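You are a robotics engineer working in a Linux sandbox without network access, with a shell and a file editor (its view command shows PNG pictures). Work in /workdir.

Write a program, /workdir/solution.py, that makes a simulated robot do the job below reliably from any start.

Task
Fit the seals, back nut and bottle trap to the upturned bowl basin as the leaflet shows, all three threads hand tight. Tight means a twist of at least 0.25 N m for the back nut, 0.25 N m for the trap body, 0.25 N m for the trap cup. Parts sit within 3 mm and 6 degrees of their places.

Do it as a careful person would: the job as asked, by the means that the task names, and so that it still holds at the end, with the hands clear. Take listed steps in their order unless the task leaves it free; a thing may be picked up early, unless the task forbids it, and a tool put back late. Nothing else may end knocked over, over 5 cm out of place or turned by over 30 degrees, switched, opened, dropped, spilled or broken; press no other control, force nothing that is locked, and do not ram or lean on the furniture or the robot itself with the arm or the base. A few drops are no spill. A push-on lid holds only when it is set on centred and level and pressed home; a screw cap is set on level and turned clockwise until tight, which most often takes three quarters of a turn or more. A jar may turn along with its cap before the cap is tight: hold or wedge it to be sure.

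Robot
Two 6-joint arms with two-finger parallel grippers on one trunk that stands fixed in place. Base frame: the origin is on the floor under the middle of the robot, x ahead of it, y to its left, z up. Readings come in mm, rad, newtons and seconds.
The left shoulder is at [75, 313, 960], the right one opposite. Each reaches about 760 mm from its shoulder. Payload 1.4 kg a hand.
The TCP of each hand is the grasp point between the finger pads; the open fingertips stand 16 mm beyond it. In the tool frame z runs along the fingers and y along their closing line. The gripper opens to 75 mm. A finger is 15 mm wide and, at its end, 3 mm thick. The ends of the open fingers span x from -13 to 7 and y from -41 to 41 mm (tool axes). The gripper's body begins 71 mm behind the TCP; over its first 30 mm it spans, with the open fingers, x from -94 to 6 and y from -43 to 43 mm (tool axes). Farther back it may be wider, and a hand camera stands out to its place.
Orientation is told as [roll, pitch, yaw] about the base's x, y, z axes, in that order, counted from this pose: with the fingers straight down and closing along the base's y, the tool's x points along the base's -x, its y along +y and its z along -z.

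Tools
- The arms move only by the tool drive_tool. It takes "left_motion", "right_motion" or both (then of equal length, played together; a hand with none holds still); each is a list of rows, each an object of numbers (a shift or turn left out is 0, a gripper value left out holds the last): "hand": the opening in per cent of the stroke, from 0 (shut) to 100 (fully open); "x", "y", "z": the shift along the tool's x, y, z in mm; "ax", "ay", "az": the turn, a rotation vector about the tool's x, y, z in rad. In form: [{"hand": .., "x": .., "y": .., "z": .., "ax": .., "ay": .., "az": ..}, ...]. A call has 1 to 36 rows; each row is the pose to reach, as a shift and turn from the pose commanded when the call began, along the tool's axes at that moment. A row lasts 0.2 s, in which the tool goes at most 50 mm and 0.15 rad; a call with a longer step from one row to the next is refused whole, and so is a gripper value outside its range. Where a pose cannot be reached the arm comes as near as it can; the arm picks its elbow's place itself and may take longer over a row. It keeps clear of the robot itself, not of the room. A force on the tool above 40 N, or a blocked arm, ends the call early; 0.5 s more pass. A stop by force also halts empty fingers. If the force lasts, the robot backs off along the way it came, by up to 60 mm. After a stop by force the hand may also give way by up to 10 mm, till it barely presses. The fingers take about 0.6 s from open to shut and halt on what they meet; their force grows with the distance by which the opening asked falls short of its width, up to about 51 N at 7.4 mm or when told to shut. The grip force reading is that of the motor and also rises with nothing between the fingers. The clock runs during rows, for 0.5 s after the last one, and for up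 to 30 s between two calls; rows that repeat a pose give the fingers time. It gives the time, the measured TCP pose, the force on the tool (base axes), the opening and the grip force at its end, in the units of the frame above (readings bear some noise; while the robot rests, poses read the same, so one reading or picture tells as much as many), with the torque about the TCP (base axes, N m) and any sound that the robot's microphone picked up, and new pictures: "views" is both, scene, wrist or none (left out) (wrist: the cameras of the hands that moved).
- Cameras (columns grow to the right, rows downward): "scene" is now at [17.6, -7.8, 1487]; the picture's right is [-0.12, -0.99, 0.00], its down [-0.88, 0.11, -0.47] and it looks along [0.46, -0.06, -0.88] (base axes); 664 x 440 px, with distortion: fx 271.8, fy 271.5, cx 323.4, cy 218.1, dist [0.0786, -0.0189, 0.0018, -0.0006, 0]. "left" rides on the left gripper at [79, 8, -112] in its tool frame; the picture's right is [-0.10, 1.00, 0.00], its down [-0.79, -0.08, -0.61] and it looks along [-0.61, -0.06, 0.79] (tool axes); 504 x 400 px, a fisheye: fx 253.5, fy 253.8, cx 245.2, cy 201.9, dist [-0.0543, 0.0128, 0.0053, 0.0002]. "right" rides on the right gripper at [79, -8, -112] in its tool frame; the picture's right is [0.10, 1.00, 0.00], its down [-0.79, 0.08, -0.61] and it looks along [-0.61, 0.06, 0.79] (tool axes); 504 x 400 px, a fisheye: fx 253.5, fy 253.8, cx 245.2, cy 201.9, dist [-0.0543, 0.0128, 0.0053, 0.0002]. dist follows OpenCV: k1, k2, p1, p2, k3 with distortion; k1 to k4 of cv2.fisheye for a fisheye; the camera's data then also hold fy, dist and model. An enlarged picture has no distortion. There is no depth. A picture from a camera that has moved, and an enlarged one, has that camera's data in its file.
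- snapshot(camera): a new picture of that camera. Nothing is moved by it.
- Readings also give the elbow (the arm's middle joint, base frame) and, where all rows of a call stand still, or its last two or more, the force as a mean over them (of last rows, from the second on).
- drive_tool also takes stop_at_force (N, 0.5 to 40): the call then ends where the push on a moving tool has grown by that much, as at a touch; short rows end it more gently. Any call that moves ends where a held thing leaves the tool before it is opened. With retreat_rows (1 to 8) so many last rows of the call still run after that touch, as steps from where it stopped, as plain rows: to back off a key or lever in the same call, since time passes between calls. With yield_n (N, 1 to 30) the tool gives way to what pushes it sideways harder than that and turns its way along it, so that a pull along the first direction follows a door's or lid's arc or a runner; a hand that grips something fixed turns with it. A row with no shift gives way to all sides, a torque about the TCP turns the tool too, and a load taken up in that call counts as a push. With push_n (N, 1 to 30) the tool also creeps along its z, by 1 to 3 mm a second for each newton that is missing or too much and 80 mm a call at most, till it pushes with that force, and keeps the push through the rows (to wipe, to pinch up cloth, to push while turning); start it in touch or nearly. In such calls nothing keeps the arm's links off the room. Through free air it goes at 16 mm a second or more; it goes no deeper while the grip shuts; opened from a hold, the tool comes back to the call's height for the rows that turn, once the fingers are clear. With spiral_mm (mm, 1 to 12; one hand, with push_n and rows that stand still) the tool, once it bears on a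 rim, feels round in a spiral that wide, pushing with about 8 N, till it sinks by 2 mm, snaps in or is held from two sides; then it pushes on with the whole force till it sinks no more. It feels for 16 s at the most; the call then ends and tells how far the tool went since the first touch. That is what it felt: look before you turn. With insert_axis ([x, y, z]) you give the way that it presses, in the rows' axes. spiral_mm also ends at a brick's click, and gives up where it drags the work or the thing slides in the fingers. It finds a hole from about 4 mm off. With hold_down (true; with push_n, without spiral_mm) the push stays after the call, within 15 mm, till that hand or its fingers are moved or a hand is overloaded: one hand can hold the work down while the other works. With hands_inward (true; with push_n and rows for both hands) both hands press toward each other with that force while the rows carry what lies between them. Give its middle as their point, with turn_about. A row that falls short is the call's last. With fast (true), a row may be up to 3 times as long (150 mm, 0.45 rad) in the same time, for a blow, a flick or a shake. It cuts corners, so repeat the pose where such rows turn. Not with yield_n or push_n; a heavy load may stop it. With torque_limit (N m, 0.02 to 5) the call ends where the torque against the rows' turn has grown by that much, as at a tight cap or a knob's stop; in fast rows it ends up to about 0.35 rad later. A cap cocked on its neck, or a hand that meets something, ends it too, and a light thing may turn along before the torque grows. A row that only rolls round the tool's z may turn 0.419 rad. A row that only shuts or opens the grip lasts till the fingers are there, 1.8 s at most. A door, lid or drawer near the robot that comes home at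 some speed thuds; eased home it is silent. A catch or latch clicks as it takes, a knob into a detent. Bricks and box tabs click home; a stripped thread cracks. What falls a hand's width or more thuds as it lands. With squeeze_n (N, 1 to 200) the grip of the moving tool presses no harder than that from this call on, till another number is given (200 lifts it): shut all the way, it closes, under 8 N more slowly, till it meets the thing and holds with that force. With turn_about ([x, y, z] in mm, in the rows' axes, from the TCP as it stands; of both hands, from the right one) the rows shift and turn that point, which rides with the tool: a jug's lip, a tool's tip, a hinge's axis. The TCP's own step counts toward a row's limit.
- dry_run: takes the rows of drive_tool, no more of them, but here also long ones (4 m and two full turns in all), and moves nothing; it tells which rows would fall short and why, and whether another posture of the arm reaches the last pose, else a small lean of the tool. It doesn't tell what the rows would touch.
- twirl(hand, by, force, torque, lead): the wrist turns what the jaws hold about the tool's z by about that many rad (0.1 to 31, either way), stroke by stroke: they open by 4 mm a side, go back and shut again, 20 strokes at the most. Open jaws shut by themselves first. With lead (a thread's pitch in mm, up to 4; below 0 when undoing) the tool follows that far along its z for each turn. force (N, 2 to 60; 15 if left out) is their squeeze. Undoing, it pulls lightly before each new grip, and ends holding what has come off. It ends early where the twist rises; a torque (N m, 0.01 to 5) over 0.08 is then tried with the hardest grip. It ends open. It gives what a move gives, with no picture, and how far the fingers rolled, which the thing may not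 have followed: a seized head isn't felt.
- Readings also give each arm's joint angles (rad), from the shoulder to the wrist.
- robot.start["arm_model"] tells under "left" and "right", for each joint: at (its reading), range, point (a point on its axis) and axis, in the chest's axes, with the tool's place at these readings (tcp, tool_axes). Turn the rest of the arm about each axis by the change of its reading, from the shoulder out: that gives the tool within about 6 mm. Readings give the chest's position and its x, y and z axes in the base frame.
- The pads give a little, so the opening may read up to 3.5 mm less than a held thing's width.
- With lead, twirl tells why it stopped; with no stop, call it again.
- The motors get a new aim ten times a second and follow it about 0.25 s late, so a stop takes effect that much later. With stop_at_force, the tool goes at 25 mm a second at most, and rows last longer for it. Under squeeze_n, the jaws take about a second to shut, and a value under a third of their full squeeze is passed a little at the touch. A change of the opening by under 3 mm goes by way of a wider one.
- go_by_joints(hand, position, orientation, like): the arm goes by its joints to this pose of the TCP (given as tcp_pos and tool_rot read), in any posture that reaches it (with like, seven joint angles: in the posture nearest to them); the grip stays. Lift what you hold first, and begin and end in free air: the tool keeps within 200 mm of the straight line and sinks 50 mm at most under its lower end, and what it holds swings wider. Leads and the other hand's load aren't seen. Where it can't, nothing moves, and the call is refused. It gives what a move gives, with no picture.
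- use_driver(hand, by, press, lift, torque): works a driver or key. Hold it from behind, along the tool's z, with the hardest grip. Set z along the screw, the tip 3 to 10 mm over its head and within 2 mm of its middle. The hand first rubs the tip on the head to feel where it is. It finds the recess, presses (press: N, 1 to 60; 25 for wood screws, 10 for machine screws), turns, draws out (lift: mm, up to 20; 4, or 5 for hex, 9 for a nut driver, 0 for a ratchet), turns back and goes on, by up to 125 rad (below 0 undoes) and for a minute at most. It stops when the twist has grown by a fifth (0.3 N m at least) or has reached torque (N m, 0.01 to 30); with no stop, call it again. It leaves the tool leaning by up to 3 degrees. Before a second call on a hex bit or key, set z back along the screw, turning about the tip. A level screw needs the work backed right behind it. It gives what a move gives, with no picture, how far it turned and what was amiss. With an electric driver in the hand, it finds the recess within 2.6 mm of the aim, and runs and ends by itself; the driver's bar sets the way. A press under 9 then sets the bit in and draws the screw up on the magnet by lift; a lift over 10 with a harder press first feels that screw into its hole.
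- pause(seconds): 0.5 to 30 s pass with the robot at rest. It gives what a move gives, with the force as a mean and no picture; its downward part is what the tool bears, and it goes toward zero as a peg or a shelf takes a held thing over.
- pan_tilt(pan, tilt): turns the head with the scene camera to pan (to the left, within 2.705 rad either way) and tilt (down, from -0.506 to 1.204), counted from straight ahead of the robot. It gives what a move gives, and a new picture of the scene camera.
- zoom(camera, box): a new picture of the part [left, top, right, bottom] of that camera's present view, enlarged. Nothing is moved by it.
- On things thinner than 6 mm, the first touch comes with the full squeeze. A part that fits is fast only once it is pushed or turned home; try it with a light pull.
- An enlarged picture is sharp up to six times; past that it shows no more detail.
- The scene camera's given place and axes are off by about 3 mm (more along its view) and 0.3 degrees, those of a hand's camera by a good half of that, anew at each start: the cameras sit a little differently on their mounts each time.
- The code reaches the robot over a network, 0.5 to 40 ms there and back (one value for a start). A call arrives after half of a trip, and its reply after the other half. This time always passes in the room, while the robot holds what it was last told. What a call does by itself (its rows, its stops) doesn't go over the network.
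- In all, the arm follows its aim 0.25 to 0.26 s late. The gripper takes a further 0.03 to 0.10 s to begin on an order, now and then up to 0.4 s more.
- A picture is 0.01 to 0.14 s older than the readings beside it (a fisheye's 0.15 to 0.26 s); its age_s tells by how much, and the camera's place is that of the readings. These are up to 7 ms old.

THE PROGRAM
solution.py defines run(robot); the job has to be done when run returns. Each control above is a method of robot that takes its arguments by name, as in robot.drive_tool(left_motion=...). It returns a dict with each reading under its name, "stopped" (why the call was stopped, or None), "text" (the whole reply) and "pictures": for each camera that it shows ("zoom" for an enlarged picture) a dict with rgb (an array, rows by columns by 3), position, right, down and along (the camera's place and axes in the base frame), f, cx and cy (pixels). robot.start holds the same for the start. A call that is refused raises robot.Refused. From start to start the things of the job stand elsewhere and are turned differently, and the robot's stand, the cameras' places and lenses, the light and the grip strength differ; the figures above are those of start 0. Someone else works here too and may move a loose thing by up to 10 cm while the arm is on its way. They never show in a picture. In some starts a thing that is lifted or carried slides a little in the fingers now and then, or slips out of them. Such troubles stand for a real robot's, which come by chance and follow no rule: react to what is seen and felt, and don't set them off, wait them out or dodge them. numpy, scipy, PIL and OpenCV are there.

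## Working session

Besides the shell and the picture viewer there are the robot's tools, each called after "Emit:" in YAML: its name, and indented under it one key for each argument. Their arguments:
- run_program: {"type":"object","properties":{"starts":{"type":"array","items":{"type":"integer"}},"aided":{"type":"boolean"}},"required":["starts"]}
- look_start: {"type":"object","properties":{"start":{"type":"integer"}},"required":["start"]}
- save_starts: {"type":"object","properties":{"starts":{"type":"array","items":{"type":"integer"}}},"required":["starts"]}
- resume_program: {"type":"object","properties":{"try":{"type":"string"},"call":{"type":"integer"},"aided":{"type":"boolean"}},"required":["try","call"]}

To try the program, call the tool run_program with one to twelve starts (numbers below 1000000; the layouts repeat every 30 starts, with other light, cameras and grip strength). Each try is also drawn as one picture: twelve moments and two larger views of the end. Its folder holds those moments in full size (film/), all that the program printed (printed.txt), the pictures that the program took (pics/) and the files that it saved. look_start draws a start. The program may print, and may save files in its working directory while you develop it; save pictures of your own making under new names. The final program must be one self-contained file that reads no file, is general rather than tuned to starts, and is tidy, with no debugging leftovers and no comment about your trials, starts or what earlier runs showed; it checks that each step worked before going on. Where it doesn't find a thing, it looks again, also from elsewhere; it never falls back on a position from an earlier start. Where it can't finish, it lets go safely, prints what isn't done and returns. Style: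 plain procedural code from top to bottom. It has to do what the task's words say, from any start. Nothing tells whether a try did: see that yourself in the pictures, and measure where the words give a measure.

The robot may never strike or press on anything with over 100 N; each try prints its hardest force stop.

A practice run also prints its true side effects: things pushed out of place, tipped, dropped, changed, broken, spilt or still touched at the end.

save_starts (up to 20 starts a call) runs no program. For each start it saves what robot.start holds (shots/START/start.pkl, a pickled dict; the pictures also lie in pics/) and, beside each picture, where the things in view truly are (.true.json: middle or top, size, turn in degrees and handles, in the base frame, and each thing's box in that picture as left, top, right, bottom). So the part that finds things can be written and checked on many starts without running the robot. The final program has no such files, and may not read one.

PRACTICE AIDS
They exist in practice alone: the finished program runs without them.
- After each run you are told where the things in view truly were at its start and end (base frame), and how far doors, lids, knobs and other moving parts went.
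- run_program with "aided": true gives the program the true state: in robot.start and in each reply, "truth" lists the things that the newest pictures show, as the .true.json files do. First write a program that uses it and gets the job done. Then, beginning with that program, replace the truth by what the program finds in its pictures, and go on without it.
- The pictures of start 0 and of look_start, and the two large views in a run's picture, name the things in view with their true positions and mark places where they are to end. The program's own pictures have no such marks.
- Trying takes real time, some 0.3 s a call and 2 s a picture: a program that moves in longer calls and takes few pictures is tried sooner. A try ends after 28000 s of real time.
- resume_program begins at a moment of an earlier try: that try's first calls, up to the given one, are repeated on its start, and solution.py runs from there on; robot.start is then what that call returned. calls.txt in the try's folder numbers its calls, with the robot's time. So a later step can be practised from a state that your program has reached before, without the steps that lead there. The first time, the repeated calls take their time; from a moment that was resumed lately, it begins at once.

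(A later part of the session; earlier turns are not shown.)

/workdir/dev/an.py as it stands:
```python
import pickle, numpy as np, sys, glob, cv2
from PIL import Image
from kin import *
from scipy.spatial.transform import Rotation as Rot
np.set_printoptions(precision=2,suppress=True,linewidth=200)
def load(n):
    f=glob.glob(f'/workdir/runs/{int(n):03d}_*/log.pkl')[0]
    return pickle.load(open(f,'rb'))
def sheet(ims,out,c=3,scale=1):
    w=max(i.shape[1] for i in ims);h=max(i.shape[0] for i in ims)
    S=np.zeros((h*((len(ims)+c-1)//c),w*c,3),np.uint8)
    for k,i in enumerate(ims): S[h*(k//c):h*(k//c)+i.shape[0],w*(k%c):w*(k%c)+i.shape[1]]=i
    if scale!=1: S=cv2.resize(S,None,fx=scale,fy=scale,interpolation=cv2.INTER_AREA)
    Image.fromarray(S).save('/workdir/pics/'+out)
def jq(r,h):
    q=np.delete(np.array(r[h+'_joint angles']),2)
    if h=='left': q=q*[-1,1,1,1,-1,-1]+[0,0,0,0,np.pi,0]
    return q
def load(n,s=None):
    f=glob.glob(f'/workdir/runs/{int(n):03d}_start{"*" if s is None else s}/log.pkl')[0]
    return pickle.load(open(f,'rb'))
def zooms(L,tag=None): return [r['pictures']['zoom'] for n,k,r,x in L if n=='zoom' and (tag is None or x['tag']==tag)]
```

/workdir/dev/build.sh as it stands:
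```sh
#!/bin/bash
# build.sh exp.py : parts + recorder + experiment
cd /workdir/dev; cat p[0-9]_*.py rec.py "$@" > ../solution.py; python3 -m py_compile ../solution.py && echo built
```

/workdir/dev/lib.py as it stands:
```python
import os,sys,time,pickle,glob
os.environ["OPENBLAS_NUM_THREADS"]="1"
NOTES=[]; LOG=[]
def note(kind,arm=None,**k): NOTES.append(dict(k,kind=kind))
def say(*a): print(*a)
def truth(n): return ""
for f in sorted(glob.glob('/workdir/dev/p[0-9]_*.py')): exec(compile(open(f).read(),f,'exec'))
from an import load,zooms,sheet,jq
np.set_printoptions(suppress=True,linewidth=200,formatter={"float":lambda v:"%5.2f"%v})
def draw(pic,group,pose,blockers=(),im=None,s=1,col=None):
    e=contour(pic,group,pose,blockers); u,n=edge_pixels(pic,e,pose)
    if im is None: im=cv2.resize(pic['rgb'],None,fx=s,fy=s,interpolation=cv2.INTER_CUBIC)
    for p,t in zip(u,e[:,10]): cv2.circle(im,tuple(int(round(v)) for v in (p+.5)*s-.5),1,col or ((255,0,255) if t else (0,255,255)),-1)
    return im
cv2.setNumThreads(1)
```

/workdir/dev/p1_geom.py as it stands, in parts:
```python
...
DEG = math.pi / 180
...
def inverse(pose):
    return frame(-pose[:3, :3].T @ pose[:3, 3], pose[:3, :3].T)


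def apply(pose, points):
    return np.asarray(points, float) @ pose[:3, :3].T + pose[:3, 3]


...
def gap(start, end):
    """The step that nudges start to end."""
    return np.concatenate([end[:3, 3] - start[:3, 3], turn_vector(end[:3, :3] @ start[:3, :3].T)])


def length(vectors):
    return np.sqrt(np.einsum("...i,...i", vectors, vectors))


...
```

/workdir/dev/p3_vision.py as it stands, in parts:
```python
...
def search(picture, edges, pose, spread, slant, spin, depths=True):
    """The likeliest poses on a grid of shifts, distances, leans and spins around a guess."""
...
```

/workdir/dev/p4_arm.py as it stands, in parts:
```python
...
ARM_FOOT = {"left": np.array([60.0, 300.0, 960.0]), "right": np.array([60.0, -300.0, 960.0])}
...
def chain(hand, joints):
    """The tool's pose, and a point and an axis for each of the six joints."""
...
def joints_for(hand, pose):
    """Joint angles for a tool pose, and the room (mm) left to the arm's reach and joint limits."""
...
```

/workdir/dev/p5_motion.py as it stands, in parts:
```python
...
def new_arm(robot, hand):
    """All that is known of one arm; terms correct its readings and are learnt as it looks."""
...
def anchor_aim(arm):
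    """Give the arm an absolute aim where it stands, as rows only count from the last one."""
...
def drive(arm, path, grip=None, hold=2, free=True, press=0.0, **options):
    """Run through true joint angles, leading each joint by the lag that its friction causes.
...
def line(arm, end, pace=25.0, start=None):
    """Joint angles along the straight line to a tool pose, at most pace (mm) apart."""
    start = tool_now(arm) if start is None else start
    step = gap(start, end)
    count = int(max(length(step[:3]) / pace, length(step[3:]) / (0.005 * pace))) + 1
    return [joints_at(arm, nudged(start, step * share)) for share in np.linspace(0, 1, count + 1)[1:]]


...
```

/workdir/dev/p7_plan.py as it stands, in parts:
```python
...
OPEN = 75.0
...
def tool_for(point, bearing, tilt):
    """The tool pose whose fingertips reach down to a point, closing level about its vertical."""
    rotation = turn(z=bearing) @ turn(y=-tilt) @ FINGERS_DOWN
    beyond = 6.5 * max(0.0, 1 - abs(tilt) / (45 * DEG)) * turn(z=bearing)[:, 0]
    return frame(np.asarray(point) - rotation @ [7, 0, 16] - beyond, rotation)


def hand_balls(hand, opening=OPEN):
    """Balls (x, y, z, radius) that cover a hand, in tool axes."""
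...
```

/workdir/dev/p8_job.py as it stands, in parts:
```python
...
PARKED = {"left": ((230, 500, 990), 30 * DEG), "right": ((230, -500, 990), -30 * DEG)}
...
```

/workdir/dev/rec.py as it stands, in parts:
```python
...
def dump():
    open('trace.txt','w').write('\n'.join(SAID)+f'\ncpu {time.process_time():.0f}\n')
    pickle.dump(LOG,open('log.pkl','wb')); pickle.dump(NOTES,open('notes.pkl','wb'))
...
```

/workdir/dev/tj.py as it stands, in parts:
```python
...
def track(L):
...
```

View /workdir/pics/a.png

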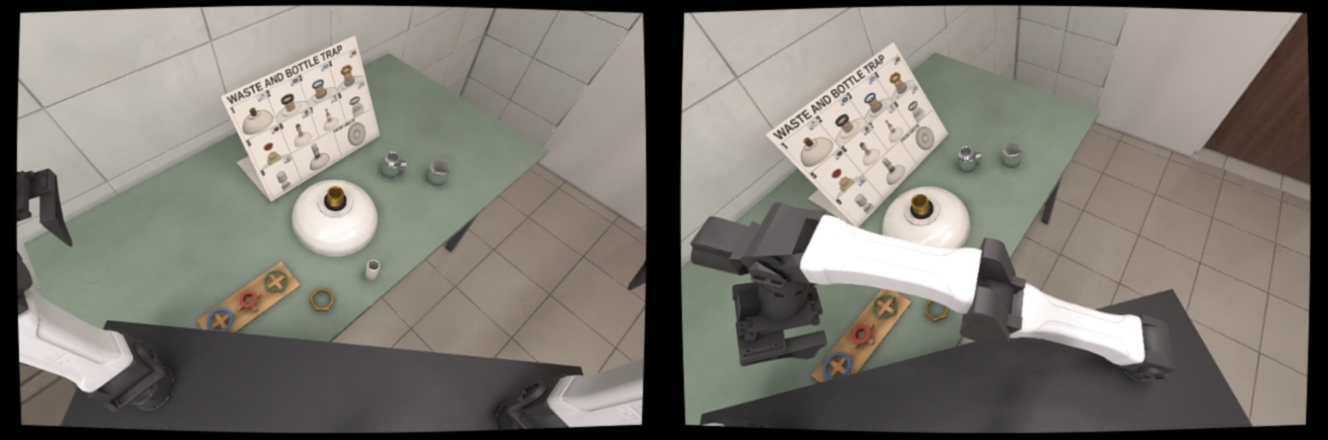

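```bash
cd /workdir/dev && python3 - <<'E'
from tj import *
for s,c in ((181,90),(199,71),(209,0)):
    L=load(19,s); T=track(L)
    for c,t in enumerate(T):
        if t and "can't" in t['text']: print(s,c,np.degrees(t['aims'][-1]),np.degrees(t['read']),t['room'],[l for l in t['text'].split('\n') if 'reach' in l])
E
cat > e9.py <<'E'
def job(robot):
    arms = {hand: new_arm(robot, hand) for hand in ARM_FOOT}
    for arm in arms.values():
        anchor_aim(arm); drive(arm, line(arm, tool_for(*PARKED[arm["hand"]], 0.0), 45), grip=OPEN)
    out=[]
    for hand,arm in arms.items():
        back=inverse(chain(hand,arm['aim'])[0])
        for tilt in (-30,-20,-10,0,17.5,30,45,55):
            for b in range(-120,150,15):
                P=[tool_for([x,258,z],b*DEG,tilt*DEG) for x,z in ((330,900),(330,780),(330,737))]+[tool_for([x,258,737],b*DEG,tilt*DEG) for x in range(300,205,-10)]
                if min(joints_for(hand,p)[1] for p in P[-4:])<0: continue
                P=[p for p in P if joints_for(hand,p)[1]>0]
                rows=[dict(zip(("x","y","z","ax","ay","az"),gap(np.eye(4),back@p).tolist())) for p in P]
                try: t=robot.dry_run(**{hand+'_motion':rows})['text']
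                except robot.Refused as e: t='REF '+str(e)
                out.append((hand,tilt,b,P,t))
    pickle.dump(out,open('probe.pkl','wb')); print(len(out)); print(out[0][-1][:600]); print(out[-1][-1][:600])
E
./build.sh e9.py
```

```text
209 90 [71.98 51.68 49.33 47.77 67.03 -33.45] [71.91 60.39 20.28 66.58 67.32 -33.12] 24.663278139009606 ["right hand out of reach, approached as far as the arm can: row 2 (row 2: the arm can't take that pose from this posture; short by 28.0 mm and 0.0 rad)"]
209 92 [-44.23  5.64 91.75 78.22 89.99 -21.16] [71.91 61.48 17.30 69.21 67.32 -33.17] 16.479608859149742 ["right hand out of reach, approached as far as the arm can: row 1 (row 1: the arm can't take that pose from this posture; short by 22.0 mm and 0.0 rad)"]
built
```

Emit:
run_program:
  starts: [29]
  aided: true

```text
start 29: the program ran to its end; ended at 11 s after 126 calls; force stops 0; side effects: none; picture: runs/020_start29/film.png
truly, at the start (base frame, mm): thick seal middle [412.0, 195.0, 729.0], turned -64.0 degrees; slip washer middle [212.0, 258.0, 742.0], turned -46.0 degrees; stepped washer middle [264.0, 204.0, 745.0], turned -46.0 degrees; dip tube middle [358.0, -77.0, 756.0], turned -135.0 degrees; cup seal middle [316.0, 149.0, 742.0], turned -46.0 degrees; back nut middle [284.0, 37.0, 731.0], turned 126.0 degrees; trap body middle [699.0, -133.0, 758.0], turned -178.0 degrees; trap cup middle [684.0, -262.0, 751.0], turned -130.0 degrees; washer board middle [264.0, 204.0, 732.0], turned -46.0 degrees; bowl basin middle [520.0, 25.0, 782.0], turned -45.0 degrees
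truly, at the end (base frame, mm): thick seal middle [412.0, 195.0, 729.0], turned -64.0 degrees; slip washer middle [212.0, 258.0, 742.0], turned -46.0 degrees; stepped washer middle [264.0, 204.0, 745.0], turned -46.0 degrees; dip tube middle [358.0, -77.0, 756.0], turned -135.0 degrees; cup seal middle [316.0, 149.0, 742.0], turned -46.0 degrees; back nut middle [284.0, 37.0, 731.0], turned 126.0 degrees; trap body middle [699.0, -133.0, 758.0], turned -178.0 degrees; trap cup middle [684.0, -262.0, 751.0], turned -130.0 degrees; washer board middle [264.0, 204.0, 732.0], turned -46.0 degrees
122
left hand would fall short: row 9, 10, 11, 12, 13 (row 9: the arm would meet the robot's body; short by 6.0 mm and 0.0 rad; no clear posture reaches the last pose from here)
every row is in reach
```

```bash
cd /workdir/dev && python3 - <<'E'
from lib import *
import re
O=pickle.load(open('../runs/020_start29/probe.pkl','rb')); D={}
def slab(hand,pose,balls,zs=(860,893)):
    j,_=joints_for(hand,pose); tool,points,_=chain(hand,j); links=np.vstack([np.linspace(points[2],points[3],5),points[4]])
    m,r=np.vstack([apply(tool,balls[:,:3]),links]),np.append(balls[:,3],[42]*6)
    a=m[:,0]-150; b=np.maximum(m[:,2]-zs[1],zs[0]-m[:,2]); d=np.hypot(np.maximum(a,0),np.maximum(b,0))+np.minimum(np.maximum(a,b),0)-r
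    return d.min(),d.argmin()
for h,t,b,P,txt in O:
    m=re.search(r'row ([\d, ]+) \(',txt); bad=[int(x) for x in m.group(1).split(',')] if m else []
    k=len(P)
    while k in bad: k-=1
    x=apply(P[k-1],(7,0,16))[0]+6.5*max(0,1-abs(t)/45)*np.cos(b*DEG)
    B=hand_balls(h); s=slab(h,P[k-1],B,(0,893))
    D.setdefault((h,t),[]).append(f"{b}:{x:.0f}"+(f"({s[0]:.0f},{slab(h,P[k-1],B)[0]:.0f})" if bad else "*"))
for k,v in D.items(): print(k,' '.join(v))
E
```

```text
('left', -30) -120:260(-5,1) -105:240(0,14) -90:230(16,38) -75:220(17,45) -60:210* -45:210* -30:210* -15:210* 0:210* 15:210* 30:210* 45:210* 60:210* 75:220(17,41) 90:230(16,38) 105:250(10,24) 120:260(-5,1)
('left', -20) -120:270(10,25) -105:250(13,30) -90:230(16,33) -75:220(14,35) -60:210* -45:210* -30:210* -15:210* 0:210* 15:210* 30:210* 45:210* 60:210* 75:220(14,33) 90:230(15,33) 105:250(13,30) 120:260(0,15)
('left', -10) -120:270(17,34) -105:250(17,34) -90:230(15,29) -75:230(20,36) -60:220(18,28) -45:210* -30:210* -15:210* 0:210* 15:210* 30:210* 45:210* 60:220(13,13) 75:220(10,26) 90:230(16,29) 105:250(17,34) 120:270(17,34)
('left', 0) -120:270(26,31) -105:250(22,27) -90:230(16,26) -75:230(16,30) -60:220(11,15) -45:230(6,6) -30:240(0,0) -15:250(-0,-0) 0:250(-6,-6) 15:250(-5,-5) 30:240(-9,-9) 45:230(-7,-7) 60:220(-1,-1) 75:230(16,29) 90:230(16,26) 105:250(22,27)
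('left', 17.5) -120:250(22,22) -105:240(18,20) -90:230(16,21) -75:230(11,23) -60:230(7,11) -45:260(11,14) -30:280(10,13) -15:300(16,19) 0:300(9,13) 15:300(11,14) 30:290(11,14) 45:280(18,21) 60:250(12,15) 75:230(11,23) 90:230(16,21)
('left', 30) -105:240(23,27) -90:230(16,21) -75:240(17,31) -60:240(8,22) 30:330(35,50) 45:290(15,35) 60:260(12,34) 75:240(17,31)
('left', 45) -90:230(16,21) -75:240(13,25) 45:280(-5,23) 60:260(5,22)
('left', 55) -60:250(-2,-2) 30:290(-22,-7)
('right', -30) -45:210*
('right', 30) 30:210(-76,-10) 45:270(8,30) 60:240(8,22) 75:240(17,31) 90:230(16,21) 105:240(23,27) 120:240(26,26)
('right', 45) 15:210(-106,-41) 30:300(2,28) 45:270(-2,13) 60:250(11,12) 75:240(13,25) 90:230(16,21) 105:230(20,25) 120:230(28,32) 135:230(40,41)
('right', 55) 15:300(-21,-9) 30:280(-23,-17) 45:270(-7,-7) 60:250(-2,-2) 75:240(9,9) 90:230(16,21) 105:230(24,31) 120:220(27,33) 135:210*
```

```bash
cd /workdir/dev && python3 tj.py 19 193 48 74 | cut -c1-170; tail -22 ../runs/019_start193/trace.txt | grep -v survey | cut -c1-150; awk '/# cup seal/{p=1} p' ../runs/019_start206/trace.txt | grep -v "  stack\|survey" | cut -c1-130 | head -64
```

```text
48 zoom
49 3 push [ 0.11 -0.63 -0.65 -1.36  1.10  0.30] moved [ 0.00  0.00  0.00 -0.40  0.40  0.00] part [ 1.64 -0.59 118.00] 34
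50 4 push [ 0.11 -0.63 -0.65  1.17  0.28  0.30] moved [ 0.00  0.00  0.00  0.29  0.06  0.11] part [ 0.74 -0.25 117.31] 34
51 zoom
52 7 push [ 0.11  1.94 -0.65  0.07  0.22  0.18] moved [ 0.00  0.29  0.00  0.00 -0.06  0.00] part [ 0.34  0.43 114.20] 34
53 8 push [ 0.11  2.00  1.94 -3.37  0.27  0.18] moved [ 0.00  0.11  0.80 -1.49  0.00 -0.11] part [ 1.50 -0.29 111.19] 39
54 5 push [ 0.11  2.43 -1.81  2.40  0.25  0.75] moved [ 0.00  0.52 -1.09  1.32  0.00  0.11] part [ 0.92  0.04 109.86] 34
55 5 push [ 0.11  2.24  2.01 -0.59  0.19  0.30] moved [-0.06  0.11  0.00 -0.11  0.00  0.00] part [ 0.34 -0.79 108.69] 38
56 5 push [ 0.17  1.73  2.49  0.19  0.11  0.30] moved [ 0.00 -0.11  0.92 -1.09  0.06  0.00] part [ 0.50 -1.23 106.68] 39
57 7 push [ 0.17  2.21  1.43 -2.96 -0.99  0.30] moved [ 0.06  0.00  0.00 -0.23 -0.06  0.00] part [ 1.24 -0.83 107.04] 39
58 5 push [ 0.11  2.20 -1.23  0.32 -1.02  0.30] moved [ 0.00  0.11 -0.40  0.52  0.00  0.00] part [ 1.08 -0.75 107.30] 34
59 5 push [ 0.11  2.47  1.43  0.04 -1.05  0.30] moved [ 0.00  0.06  0.00  0.11  0.00  0.00] part [ 0.61 -0.51 106.38] 38
60 5 push [ 0.11  2.76  2.13  0.51 -1.07  0.30] moved [ 0.00  0.00  0.00  0.00  0.00  0.06] part [ 0.76 -0.52 106.48] 39
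61 zoom
62 13 push [ 0.11 -7.06 16.23 -18.58 -0.29 -1.58] moved [ 0.00 -5.67 15.01 -17.13 -0.11 -1.09] part [ 2.07 -1.16 115.58] 67
63 8 push [ 0.11  2.37  1.38 -3.17 -0.17 -0.23] moved [ 0.00  0.17  0.69 -1.20 -0.11 -0.11] part [ 2.38 -0.98 112.50] 67
64 5 push [ 0.11  2.21 -1.27  2.01  1.01  0.94] moved [ 0.00  0.00 -0.11  0.29  0.29  0.23] part [ 2.18 -1.25 112.74] 63
65 5 push [ 0.11  2.63 -0.84  2.11  0.22  0.69] moved [ 0.00  0.23 -0.57  0.80  0.00  0.11] part [ 1.83 -1.21 111.84] 64
66 5 push [ 0.11  2.86  2.13  0.67  0.14  0.30] moved [ 0.00  0.06  0.57 -0.86  0.00  0.00] part [ 1.70 -1.17 109.77] 69
67 7 push [ 0.11  2.43  1.24 -3.15  0.14  0.29] moved [ 0.00 -0.06  0.00 -0.23 -0.06  0.00] part [ 2.31 -1.21 110.81] 68
68 5 push [ 0.11  2.16 -1.08  0.43  0.17  0.30] moved [ 0.00  0.00 -0.17  0.29  0.06  0.00] part [ 2.27 -1.49 111.34] 63
69 5 push [ 0.11  2.58 -0.09  0.47  0.06  0.30] moved [ 0.00  0.00  0.00  0.00  0.00  0.00] part [ 2.31 -1.57 111.41] 65
70 5 push [ 0.11  3.04  0.80  1.54 -1.07  0.30] moved [ 0.00  0.06  0.00  0.11 -0.17  0.00] part [ 1.93 -1.34 110.47] 67
71 6 push [ 0.11  3.42  2.03  2.22 -0.39  0.31] moved [ 0.00  0.00  0.06 -0.11  0.11  0.00] part [ 1.84 -1.70 110.43] 70
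72 7 push [ 0.11  3.90  1.54  3.39 -1.09  0.31] moved [ 0.00  0.11  0.00  0.00 -0.11  0.00] part [ 1.78 -1.26 109.16] 69
73 zoom
74 8 push [ 0.11  2.80 -6.79  7.81 -0.85  0.29] moved [ 0.00  1.83 -4.98  6.42  0.00  0.00] part [-2.86  1.32 107.42] 51
297s c193 n55   held [-0.91 0.63 1.47] [0.00 0.42 -0.01] 0.63 55.30
297s c193 n56   held [-2.70 2.86 3.59] [0.34 -0.28 -0.65] 0.64 55.30
297s c193 n56   put [4.90 -1.82 113.99] 1.14 73.33 T[645.0, -4.0] z114 yaw-149 tilt1
301s c194 n56 ## FAILED fit thick seal it won't go onto the stack
307s c196 n56   travel left [230.43 500.25 1006.00] 3 39.41
344s c218 n60 ## FAILED fit thick seal it is nowhere to be seen
383s c237 n64 ## FAILED fit thick seal it is nowhere to be seen
430s c257 n68 ## FAILED fit thick seal it is nowhere to be seen
478s c277 n72 ## FAILED fit thick seal it is nowhere to be seen
cpu 206
953s c453 n124 # cup seal 0.97 right [30.00 55.99 20.00]
953s c453 n124   travel right [443.71 123.23 783.66] 9 28.42
966s c455 n125   part cup seal [0.05 -1.24 1.33] [0.27 -0.06 0.00] 0.86 T[446.0, 129.0] z15 yaw-69 tilt0
968s c457 n126   part cup seal [-2.45 0.89 -0.37] [-0.11 0.13 0.00] 0.90 T[446.0, 129.0] z15 yaw-69 tilt0
976s c461 n126   grip 53.70 32.50
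978s c463 n127   held [-2.28 -0.13 -1.50] [2.74 -0.57 -1.64] 0.94 53.70
978s c463 n127   travel right [530.93 -104.71 950.52] 11 41.28
985s c465 n129   held [-0.02 0.03 0.09] [-0.00 0.00 0.00] 0.93 53.70
993s c469 n131   held [-0.04 -0.01 -0.01] [-0.02 -0.08 0.00] 0.90 53.70
993s c469 n131   miss [0.82 -0.45 -0.95] [-0.39 -0.45 -0.15] 5.00
995s c471 n133   held [0.02 -0.03 -0.00] [0.01 0.01 -0.01] 0.90 53.70
995s c471 n133   miss [-0.36 -0.03 -1.18] [-0.28 -0.18 -0.05] 5.00
995s c471 n133   truth T[537.0, -100.0] z177 yaw-104 tilt0
1000s c473 n133     sink 0.00 171.43 170.99
1002s c474 n133     sink 1.00 170.99 170.14
1003s c475 n133     sink 2.00 170.14 170.20
1005s c476 n133     sink 3.00 170.20 169.06
1005s c477 n135   held [-0.01 0.04 0.02] [0.04 0.18 -0.01] 0.82 53.70
1005s c477 n135   put [-0.45 -0.21 170.70] 0.47 161.95 T[536.0, -100.0] z169 yaw-104 tilt1
1009s c479 n137   held [-0.04 -0.02 0.11] [-0.04 0.06 0.03] 0.91 53.70
1009s c479 n137   miss [-7.75 -0.83 -25.98] [-0.93 2.59 0.19] 5.00
1021s c488 n139   held [0.07 0.02 -0.09] [-0.00 0.04 0.00] 0.94 53.70
1021s c488 n139   miss [-2.65 -0.00 -16.32] [-0.46 1.45 0.10] 5.00
1033s c497 n141   held [-0.01 -0.01 0.02] [0.00 0.01 -0.00] 0.92 53.70
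1033s c497 n141   miss [-4.54 -2.24 -12.39] [-0.80 1.64 -0.03] 5.00
1044s c506 n143   held [-0.02 0.01 0.01] [0.01 -0.01 -0.01] 0.90 53.70
1044s c506 n143   miss [-4.30 0.05 -11.05] [-0.14 1.73 0.29] 5.00
1056s c515 n145   held [0.00 -0.02 -0.06] [-0.01 -0.09 0.00] 0.91 53.70
1056s c515 n145   miss [-1.67 -0.82 -6.77] [-0.42 1.35 0.05] 5.00
1068s c524 n147   held [0.01 0.01 -0.04] [-0.00 -0.02 -0.00] 0.89 53.70
1068s c524 n147   miss [-1.74 -0.18 -6.77] [-0.25 1.48 0.22] 5.00
1080s c532 n147   truth T[539.0, -98.0] z184 yaw-104 tilt2
1084s c534 n147     sink 0.00 188.10 184.94
1085s c535 n147     sink 1.00 184.94 192.91
1087s c536 n147     sink 2.00 192.91 199.40
1088s c537 n147     sink 3.00 199.40 200.23
1088s c538 n149   held [0.05 -0.02 0.01] [-0.00 0.13 0.01] 0.92 53.70
1088s c538 n149   put [4.97 2.91 200.46] 2.29 161.99 T[540.0, -97.0] z198 yaw-104 tilt2
1093s c540 n151   held [-0.07 0.01 0.10] [0.01 -0.02 -0.01] 0.93 53.70
1093s c540 n151   miss [-7.48 -3.98 -22.93] [-0.95 2.54 -0.12] 5.00
1105s c549 n153   held [-0.05 0.03 0.05] [-0.00 0.05 0.01] 0.93 53.70
1105s c549 n153   miss [-7.15 -3.71 -22.84] [-0.84 2.45 0.07] 5.00
1116s c558 n155   held [0.07 -0.02 -0.10] [-0.00 0.10 0.01] 0.92 53.70
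1116s c558 n155   miss [-6.83 -2.39 -22.62] [-0.42 2.34 0.21] 5.00
1128s c567 n157   held [0.02 0.00 -0.00] [0.01 0.03 -0.01] 0.92 53.70
1128s c567 n157   miss [-2.25 -0.39 -12.81] [0.09 1.05 0.21] 5.00
1140s c576 n159   held [-0.03 -0.01 -0.05] [0.01 -0.13 -0.01] 0.91 53.70
1140s c576 n159   miss [-1.90 -0.73 -7.69] [-0.05 1.21 0.15] 5.00
1152s c585 n161   held [0.01 -0.01 0.03] [-0.01 0.03 0.01] 0.91 53.70
1152s c585 n161   miss [-0.56 -0.14 -3.66] [0.01 0.98 0.14] 5.00
1163s c593 n161   truth T[538.0, -99.0] z180 yaw-104 tilt1
1167s c595 n161     sink 0.00 181.85 182.50
1169s c596 n161     sink 1.00 182.50 193.28
1171s c597 n161     sink 2.00 193.28 199.81
1172s c598 n161     sink 3.00 199.81 201.50
1172s c599 n163   held [-0.02 0.01 0.02] [0.01 0.06 -0.00] 0.92 53.70
1172s c599 n163   put [7.51 2.39 203.11] 1.56 161.96 T[542.0, -98.0] z200 yaw-104 tilt1
1177s c601 n165   held [0.04 -0.00 0.02] [-0.02 0.00 0.01] 0.92 53.70
1177s c601 n165   miss [-5.98 -2.91 -21.94] [-0.69 2.42 0.01] 5.00
1189s c610 n167   held [-0.02 0.01 -0.04] [0.01 -0.07 -0.01] 0.89 53.70
1189s c610 n167   miss [-1.99 -0.18 -4.99] [-0.25 1.85 0.23] 5.00
1201s c619 n169   held [-0.02 0.01 0.03] [-0.01 -0.03 0.01] 0.88 53.70
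1201s c619 n169   miss [-1.88 -0.61 -5.91] [-0.42 1.82 0.19] 5.00
1212s c628 n171   held [0.06 0.00 -0.01] [0.02 0.10 -0.01] 0.93 53.70
```

```bash
cd /workdir/dev && python3 tj.py 19 206 470 490 | cut -c1-150; python3 tj.py 19 206 532 539 | cut -c1-150; python3 - <<'E'
from tj import *
L=load(19,206); T=track(L)
for c in (472,473,474,475,476,478,480,534,535): t=T[c]; print(c,np.degrees(t['read']),t['F'],L[c][2]['right_tcp_pos'],[l for l in t['text'].split('\n') if not l.startswith(('left_','right_','t:','chest','head','truth'))][:4])
print(np.degrees(T[478]['aims']))
E
awk '/# cup seal/{p=1} p' ../runs/019_start206/trace.txt | grep -v "  stack\|held\|miss \|sink" | cut -c1-130 | tail -32
```

```text
470 3 push [-0.06  0.32 -0.01 -1.13  1.13  0.37] moved [ 0.00  0.00  0.00 -0.17  0.40  0.00] part [ 0.45  0.76 178.22] 61
471 zoom
472 7 push [-0.06  2.31 -0.01 -0.49  0.33  0.37] moved [ 0.00  0.80 -0.06  0.00  0.00  0.00] part [ 0.23  0.40 171.43] 61
473 7 push [-0.06  1.69  2.34 -2.98  0.33  0.37] moved [ 0.00 -0.17  0.46 -0.52  0.11  0.00] part [ 0.56  0.02 170.99] 66
474 5 push [-0.06  2.10  1.18 -0.90 -0.91  0.35] moved [-0.11  0.06  0.00  0.23 -0.23  0.00] part [ 0.29 -1.98 170.14] 64
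475 5 push [ 0.06  1.05  2.01 -0.98 -0.63  0.32] moved [ 0.00 -0.17  0.34 -0.34 -0.11  0.00] part [ 0.22 -1.62 170.20] 66
476 5 push [ 0.06  2.72  1.87 -0.12 -0.10  0.28] moved [ 0.00  0.11  0.00  0.11  0.00  0.00] part [-0.39 -1.49 169.06] 67
477 zoom
478 7 push [ 0.79 -2.01 -1.55  1.35  1.33  0.28] moved [ 0.29 -2.52 -2.29  0.80  0.74  0.00] part [ 8.36  1.92 205.77] 60
479 zoom
480 4 push [ 0.34  2.80  1.89  0.93 -1.39  0.28] moved [ 0.00  0.11  0.00  0.11 -0.52  0.00] part [ 7.52  1.77 201.86] 61
481 4 push [ 0.25  2.89  1.99  1.00 -0.89  0.28] moved [ 0.00  0.00 -0.11  0.06 -0.11  0.00] part [ 7.60  2.19 202.47] 61
482 4 push [ 0.25  3.07  2.17  1.19 -0.92  0.28] moved [ 0.00  0.00  0.29  0.34 -0.11  0.00] part [ 4.90  1.62 200.11] 61
483 4 push [ 0.25  3.14  2.24 -1.28 -0.34  0.28] moved [ 0.00  0.00  0.40 -0.69  0.00  0.00] part [ 5.84  2.10 198.82] 61
484 4 push [ 0.25  3.19  2.30  0.99 -0.24  0.28] moved [ 0.00  0.11  0.00  0.29  0.00  0.00] part [ 4.70  1.64 197.31] 62
485 4 push [ 0.25  3.28  2.40 -1.02 -0.24  0.28] moved [ 0.00  0.00  0.29 -0.52  0.00  0.00] part [ 5.49  1.95 196.42] 62
486 4 push [ 0.25  3.36  2.48  0.87 -0.24  0.28] moved [ 0.11  0.00  0.63  0.11  0.00  0.00] part [ 2.12  1.87 192.43] 62
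487 4 push [ 0.13  3.34  2.32 -1.18  1.14  0.28] moved [ 0.00 -0.11  0.06 -0.29  0.74  0.00] part [ 3.64  0.30 193.42] 63
488 zoom
489 4 push [ 0.13  2.35  1.47 -1.39 -1.01  0.28] moved [ 0.00  0.00  0.40 -1.03 -0.11  0.00] part [ 5.78  1.20 192.77] 63
490 4 push [ 0.13  2.40  1.39  0.89 -1.05  0.28] moved [-0.11  0.00  0.00  0.00 -0.29  0.00] part [ 5.91  1.11 192.85] 64
532 4 push [ 0.13  2.94  2.12  0.70 -1.24  0.28] moved [-0.11  0.00 -0.11  0.00 -0.52  0.00] part [ 3.98  0.72 186.71] 66
533 7 push [ 0.25  2.30  0.29  0.10 -0.10  0.28] moved [ 0.11  0.11 -0.40  0.00  0.00  0.00] part [ 5.05  2.43 188.10] 65
534 8 push [ 0.13  1.71  2.89 -3.61 -0.10  0.28] moved [ 0.06 -0.17  1.49 -2.58  0.00  0.00] part [ 8.20  4.74 184.95] 69
535 5 push [ 0.08  3.06 -2.18  2.80 -0.07  0.27] moved [ 0.00  0.17 -2.06  1.89  0.00  0.00] part [ 9.81  5.43 192.91] 62
536 5 push [ 0.08  3.55 -2.17  3.49  0.00  0.24] moved [ 0.11  0.11 -1.83  2.12  0.11  0.00] part [ 8.48  6.45 199.40] 57
537 5 push [-0.04  3.51 -1.06  3.22 -0.02  0.20] moved [-0.11  0.06 -0.80  2.06  0.00  0.00] part [ 4.44  2.87 200.23] 56
538 zoom
539 13 push [ 0.08  2.72  3.19 -2.65 -0.02  0.20] moved [-0.06 -0.06  0.74 -1.78 -0.11  0.00] part [ 8.95  3.47 199.37] 62
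472 [21.43 39.59 70.02 42.51 88.41  5.33] [-2.7, -1.5, 2.1] [534.6, -105.1, 904.9] ["right joints allow a turn about the tool's z of: [1.92, -2.094]"]
473 [21.43 39.42 70.47 42.00 88.52  5.33] [3.4, 1.1, 9.7] [534.1, -105.1, 904.3] ["right joints allow a turn about the tool's z of: [1.92, -2.094]"]
474 [21.31 39.48 70.47 42.23 88.29  5.33] [0.2, 0.0, 5.5] [533.7, -105.1, 904.1] ["right joints allow a turn about the tool's z of: [1.92, -2.094]"]
475 [21.31 39.30 70.82 41.88 88.18  5.33] [0.9, 0.6, 6.2] [533.4, -105.3, 903.8] ["right joints allow a turn about the tool's z of: [1.92, -2.094]"]
476 [21.31 39.42 70.82 42.00 88.18  5.33] [-0.6, -0.4, 6.7] [533.2, -105.7, 903.3] ["right joints allow a turn about the tool's z of: [1.92, -2.094]"]
478 [21.60 36.90 68.53 42.80 88.92  5.33] [2.1, 0.9, -0.3] [540.7, -102.2, 936.3] ["right joints allow a turn about the tool's z of: [1.92, -2.094]"]
480 [21.60 37.01 68.53 42.91 88.41  5.33] [-1.9, -1.4, -1.6] [539.9, -100.7, 935.8] ["right joints allow a turn about the tool's z of: [1.92, -2.094]"]
534 [21.77 37.13 72.48 38.10 88.81  5.33] [6.2, 2.1, 1.9] [541.6, -99.6, 918.5] ["right joints allow a turn about the tool's z of: [1.92, -2.094]"]
535 [21.77 37.30 70.42 39.99 88.81  5.33] [-7.4, -4.1, -3.3] [542.6, -99.0, 925.8] ["right joints allow a turn about the tool's z of: [1.92, -2.094]"]
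[[21.37 39.84 71.34 42.15 88.46  5.61]
 [21.37 37.66 69.99 42.54 88.85  5.61]
 [21.37 37.53 69.63 42.97 89.26  5.61]
 [22.11 37.41 69.27 43.34 89.50  5.61]
 [22.11 37.41 69.27 43.34 89.50  5.61]
 [22.11 37.41 69.27 43.34 89.50  5.61]
 [21.94 38.47 69.59 42.91 89.17  5.61]]
1420s c772 n204 # cup seal 0.73 right [30.00 -30.00 20.00]
1420s c772 n204   travel right [402.42 -17.16 768.39] 9 28.57
1441s c775 n205   part cup seal [0.94 -1.57 2.43] [-0.06 -0.12 0.00] 0.84 T[406.0, -17.0] z0 yaw-123 tilt0
1444s c777 n206   part cup seal [-2.09 1.45 -0.09] [-0.04 -0.00 0.00] 0.80 T[406.0, -17.0] z0 yaw-123 tilt0
1461s c787 n206   grip 0.00 31.60
1461s c787 n206 ## FAILED fit cup seal the fingers missed it
1464s c789 n206   travel right [230.43 -500.25 1006.00] 11 33.96
1475s c798 n208 survey -0.25 [534.17 -102.52 717.30] [('cup sea', array([405.00, -19.00, 717.00]), 0.67), ('trap cu', array([563.0
1475s c798 n208 # cup seal 0.73 right [30.00 -30.00 20.00]
1475s c798 n208   travel right [401.48 -16.65 768.56] 9 28.07
1496s c801 n209   part cup seal [1.98 -1.75 2.53] [0.03 -0.12 0.00] 0.82 T[406.0, -17.0] z0 yaw-123 tilt0
1499s c803 n210   part cup seal [-2.27 0.84 -0.76] [-0.07 0.11 0.00] 0.81 T[406.0, -17.0] z0 yaw-123 tilt0
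1516s c813 n210   grip 0.00 42.60
1516s c813 n210 ## FAILED fit cup seal the fingers missed it
1519s c815 n210   travel right [230.43 -500.25 1006.00] 11 34.64
1530s c823 n212 survey 0.00 [534.68 -102.89 717.19] [('cup sea', array([406.00, -19.00, 717.00]), 0.67), ('trap cu', array([564.00
1530s c823 n212 # cup seal 0.73 right [30.00 -30.00 20.00]
1530s c823 n212   travel right [401.97 -17.04 768.45] 9 27.88
1550s c826 n213   part cup seal [0.92 -2.68 1.67] [-0.09 0.06 0.00] 0.83 T[406.0, -17.0] z0 yaw-123 tilt0
1553s c828 n214   part cup seal [-2.09 1.94 -0.46] [-0.02 0.01 0.00] 0.80 T[406.0, -17.0] z0 yaw-123 tilt0
1570s c838 n214   grip 0.00 42.20
1570s c838 n214 ## FAILED fit cup seal the fingers missed it
1573s c840 n214   travel right [230.43 -500.25 1006.00] 11 35.56
1584s c849 n216 survey -0.15 [534.33 -102.66 717.29] [('cup sea', array([405.00, -19.00, 717.00]), 0.64), ('trap cu', array([564.0
1584s c849 n216 # cup seal 0.73 right [30.00 -30.00 20.00]
1584s c849 n216   travel right [401.72 -16.90 768.55] 9 27.65
1604s c852 n217   part cup seal [0.84 -1.57 2.07] [-0.08 -0.07 0.00] 0.82 T[406.0, -17.0] z0 yaw-123 tilt0
1607s c854 n218   part cup seal [-1.31 0.98 -0.92] [0.05 0.01 0.00] 0.83 T[406.0, -17.0] z0 yaw-123 tilt0
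1624s c864 n218   grip 0.00 31.30
1624s c864 n218 ## FAILED fit cup seal the fingers missed it
1627s c866 n218   travel right [230.43 -500.25 1006.00] 11 34.33
cpu 249
```

```bash
cd /workdir/dev && python3 - <<'E'
from tj import *
L=load(19,206); T=track(L)
for c in range(472,480):
    r=L[c][2]; print(c,L[c][0],r.get('t'),r.get('right_tcp_pos'),r.get('right_force'),r.get('right_ft_torque'), None if not T[c] else gap(chain('right',T[c]['read'])[0],chain('right',T[c]['aims'][-1])[0])[:3])
for c,t in enumerate(T):
    if t and len(t['aims'])>10 and c>440: print(c,np.degrees(t['aims'][-2]-t['read']),gap(inverse(chain('right',t['read'])[0])@chain('right',t['aims'][-1])[0],np.eye(4))[:3])
print('big leads')
for d in sorted(glob.glob('../runs/01[89]*')):
    s=d.split('start')[1]; L=load(int(d.split('/')[-1][:3]),s); T=track(L); o=[]
    for c,t in enumerate(T):
        if t:
            g=gap(chain(t['h'],t['read'])[0],chain(t['h'],t['aims'][-1])[0])
            if length(g[:3])>30: o.append((c,int(length(g[:3])),'z' if L[c+1][0]=='zoom' else ''))
    print(s,' '.join(f'{a}:{b}{z}' for a,b,z in o[:14]))
E
```

```text
472 drive_tool 998.3 [534.6, -105.1, 904.9] [-2.7, -1.5, 2.1] [-0.06, 0.01, 0.01] [ 0.65 -1.04 -12.65]
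473 drive_tool 1000.2 [534.1, -105.1, 904.3] [3.4, 1.1, 9.7] [-0.15, 0.22, 0.02] [-0.54 -1.15 -23.50]
474 drive_tool 1001.8 [533.7, -105.1, 904.1] [0.2, 0.0, 5.5] [-0.06, 0.02, 0.0] [-4.14  1.32 -22.57]
475 drive_tool 1003.4 [533.4, -105.3, 903.8] [0.9, 0.6, 6.2] [-0.07, 0.0, -0.04] [-7.00 -0.33 -18.81]
476 drive_tool 1004.9 [533.2, -105.7, 903.3] [-0.6, -0.4, 6.7] [-0.05, 0.02, -0.01] [-10.90 -3.19 -32.03]
477 zoom None None None None None
478 drive_tool 1009.0 [540.7, -102.2, 936.3] [2.1, 0.9, -0.3] [0.03, 0.04, 0.02] [-6.42  0.19 -20.05]
479 zoom None None None None None
452 [ 0.17 -1.75 -0.47  0.43 -0.34 -0.31] [ 3.79 -1.31  6.39]
454 [ 0.10  2.32 -0.86 -0.44 -0.61 -0.45] [-0.40  0.74 -6.31]
464 [-0.23 -1.64  1.07 -1.37  0.49  0.70] [ 2.45  0.25  1.50]
466 [-0.06  1.57  0.44 -0.85 -0.46  0.37] [-0.82  0.13 -3.89]
539 [ 0.13  2.78  2.44 -0.88  0.10  0.20] [-21.30  1.31 -18.31]
600 [-0.29  0.69  1.45 -0.53 -0.88  0.26] [-15.46  0.86 -15.11]
661 [-0.01  1.89  2.82 -1.23 -0.27  0.18] [-16.66  0.91 -13.25]
722 [-0.01  0.17  2.66 -1.06  0.20  0.76] [-17.79  1.05 -14.81]
757 [-0.01  0.74  1.60 -0.40 -0.69  0.30] [-15.71  0.39 -14.72]
758 [ 0.34  2.96  1.45 -0.25 -0.65  1.29] [-19.84  7.14 -8.59]
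765 [ 0.84  0.46 -1.61  1.40  2.56  0.79] [-0.52  2.80  5.39]
773 [ 0.04  1.45  0.38  1.82 -0.89  0.87] [-19.67 12.13 -20.67]
778 [ 0.89  2.92  2.31 -0.46 -2.14  1.72] [-24.64 12.56 -11.04]
790 [ 4.38  1.60 -0.81  1.12  2.90  3.36] [-7.96  1.62 -1.02]
799 [ 0.01  1.72  0.58  1.56 -0.92  0.37] [-21.00 13.54 -23.12]
804 [ 0.84  3.19  1.45 -0.07 -2.13  1.40] [-23.01 10.53 -10.99]
816 [ 4.66  1.26 -0.74  1.13  2.83  3.33] [-8.13  0.21  0.22]
824 [-0.07  1.72  0.69  1.14 -0.91  0.78] [-20.60 11.96 -23.88]
829 [ 0.95  3.02  1.98 -0.34 -2.14  1.56] [-24.52 12.50 -11.45]
841 [ 4.13  1.35 -0.93  1.22  2.80  3.08] [-8.19  2.77  0.63]
850 [ 0.12  1.79  0.32  1.59 -0.79  0.93] [-20.84 11.38 -22.43]
867 [ 4.76  1.39 -0.82  1.12  2.95  3.35] [-7.61  0.23 -0.00]
big leads
0 
122 151:228
133 177:32 178:40z 240:32z 794:35 795:48z 1147:35 1148:50z 1206:31 1207:42 1208:51z
143 77:33 78:32
181 61:30 62:38z 66:30 67:40 68:34 69:61 70:30 72:37 73:39 74:63 75:74z 83:31 84:37 87:30
185 112:31 155:32z
188 
190 
193 55:37 56:37 59:37 60:49z 66:49 70:44 71:62 72:66z 77:39 78:48 79:59 80:71z 137:52z 158:31
194 
199 46:31 47:40z 53:51 54:60 60:42 61:47 62:57 63:66z 67:31 68:42 69:40 70:58 71:71z 101:38
201 87:35 88:33 92:30z
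204 88:31 89:38z 484:30 492:35z
206 95:37z 476:33z 536:30 537:30z 596:30 597:31 598:32z 657:31 659:37z 718:30 719:31 720:30z 752:33 753:32
207 44:30 45:42z 93:33 94:38
209 76:91z 78:89z 80:125 81:89 82:95 83:109 84:116 85:114 86:112 87:120 88:119 89:119 90:56 91:58
```

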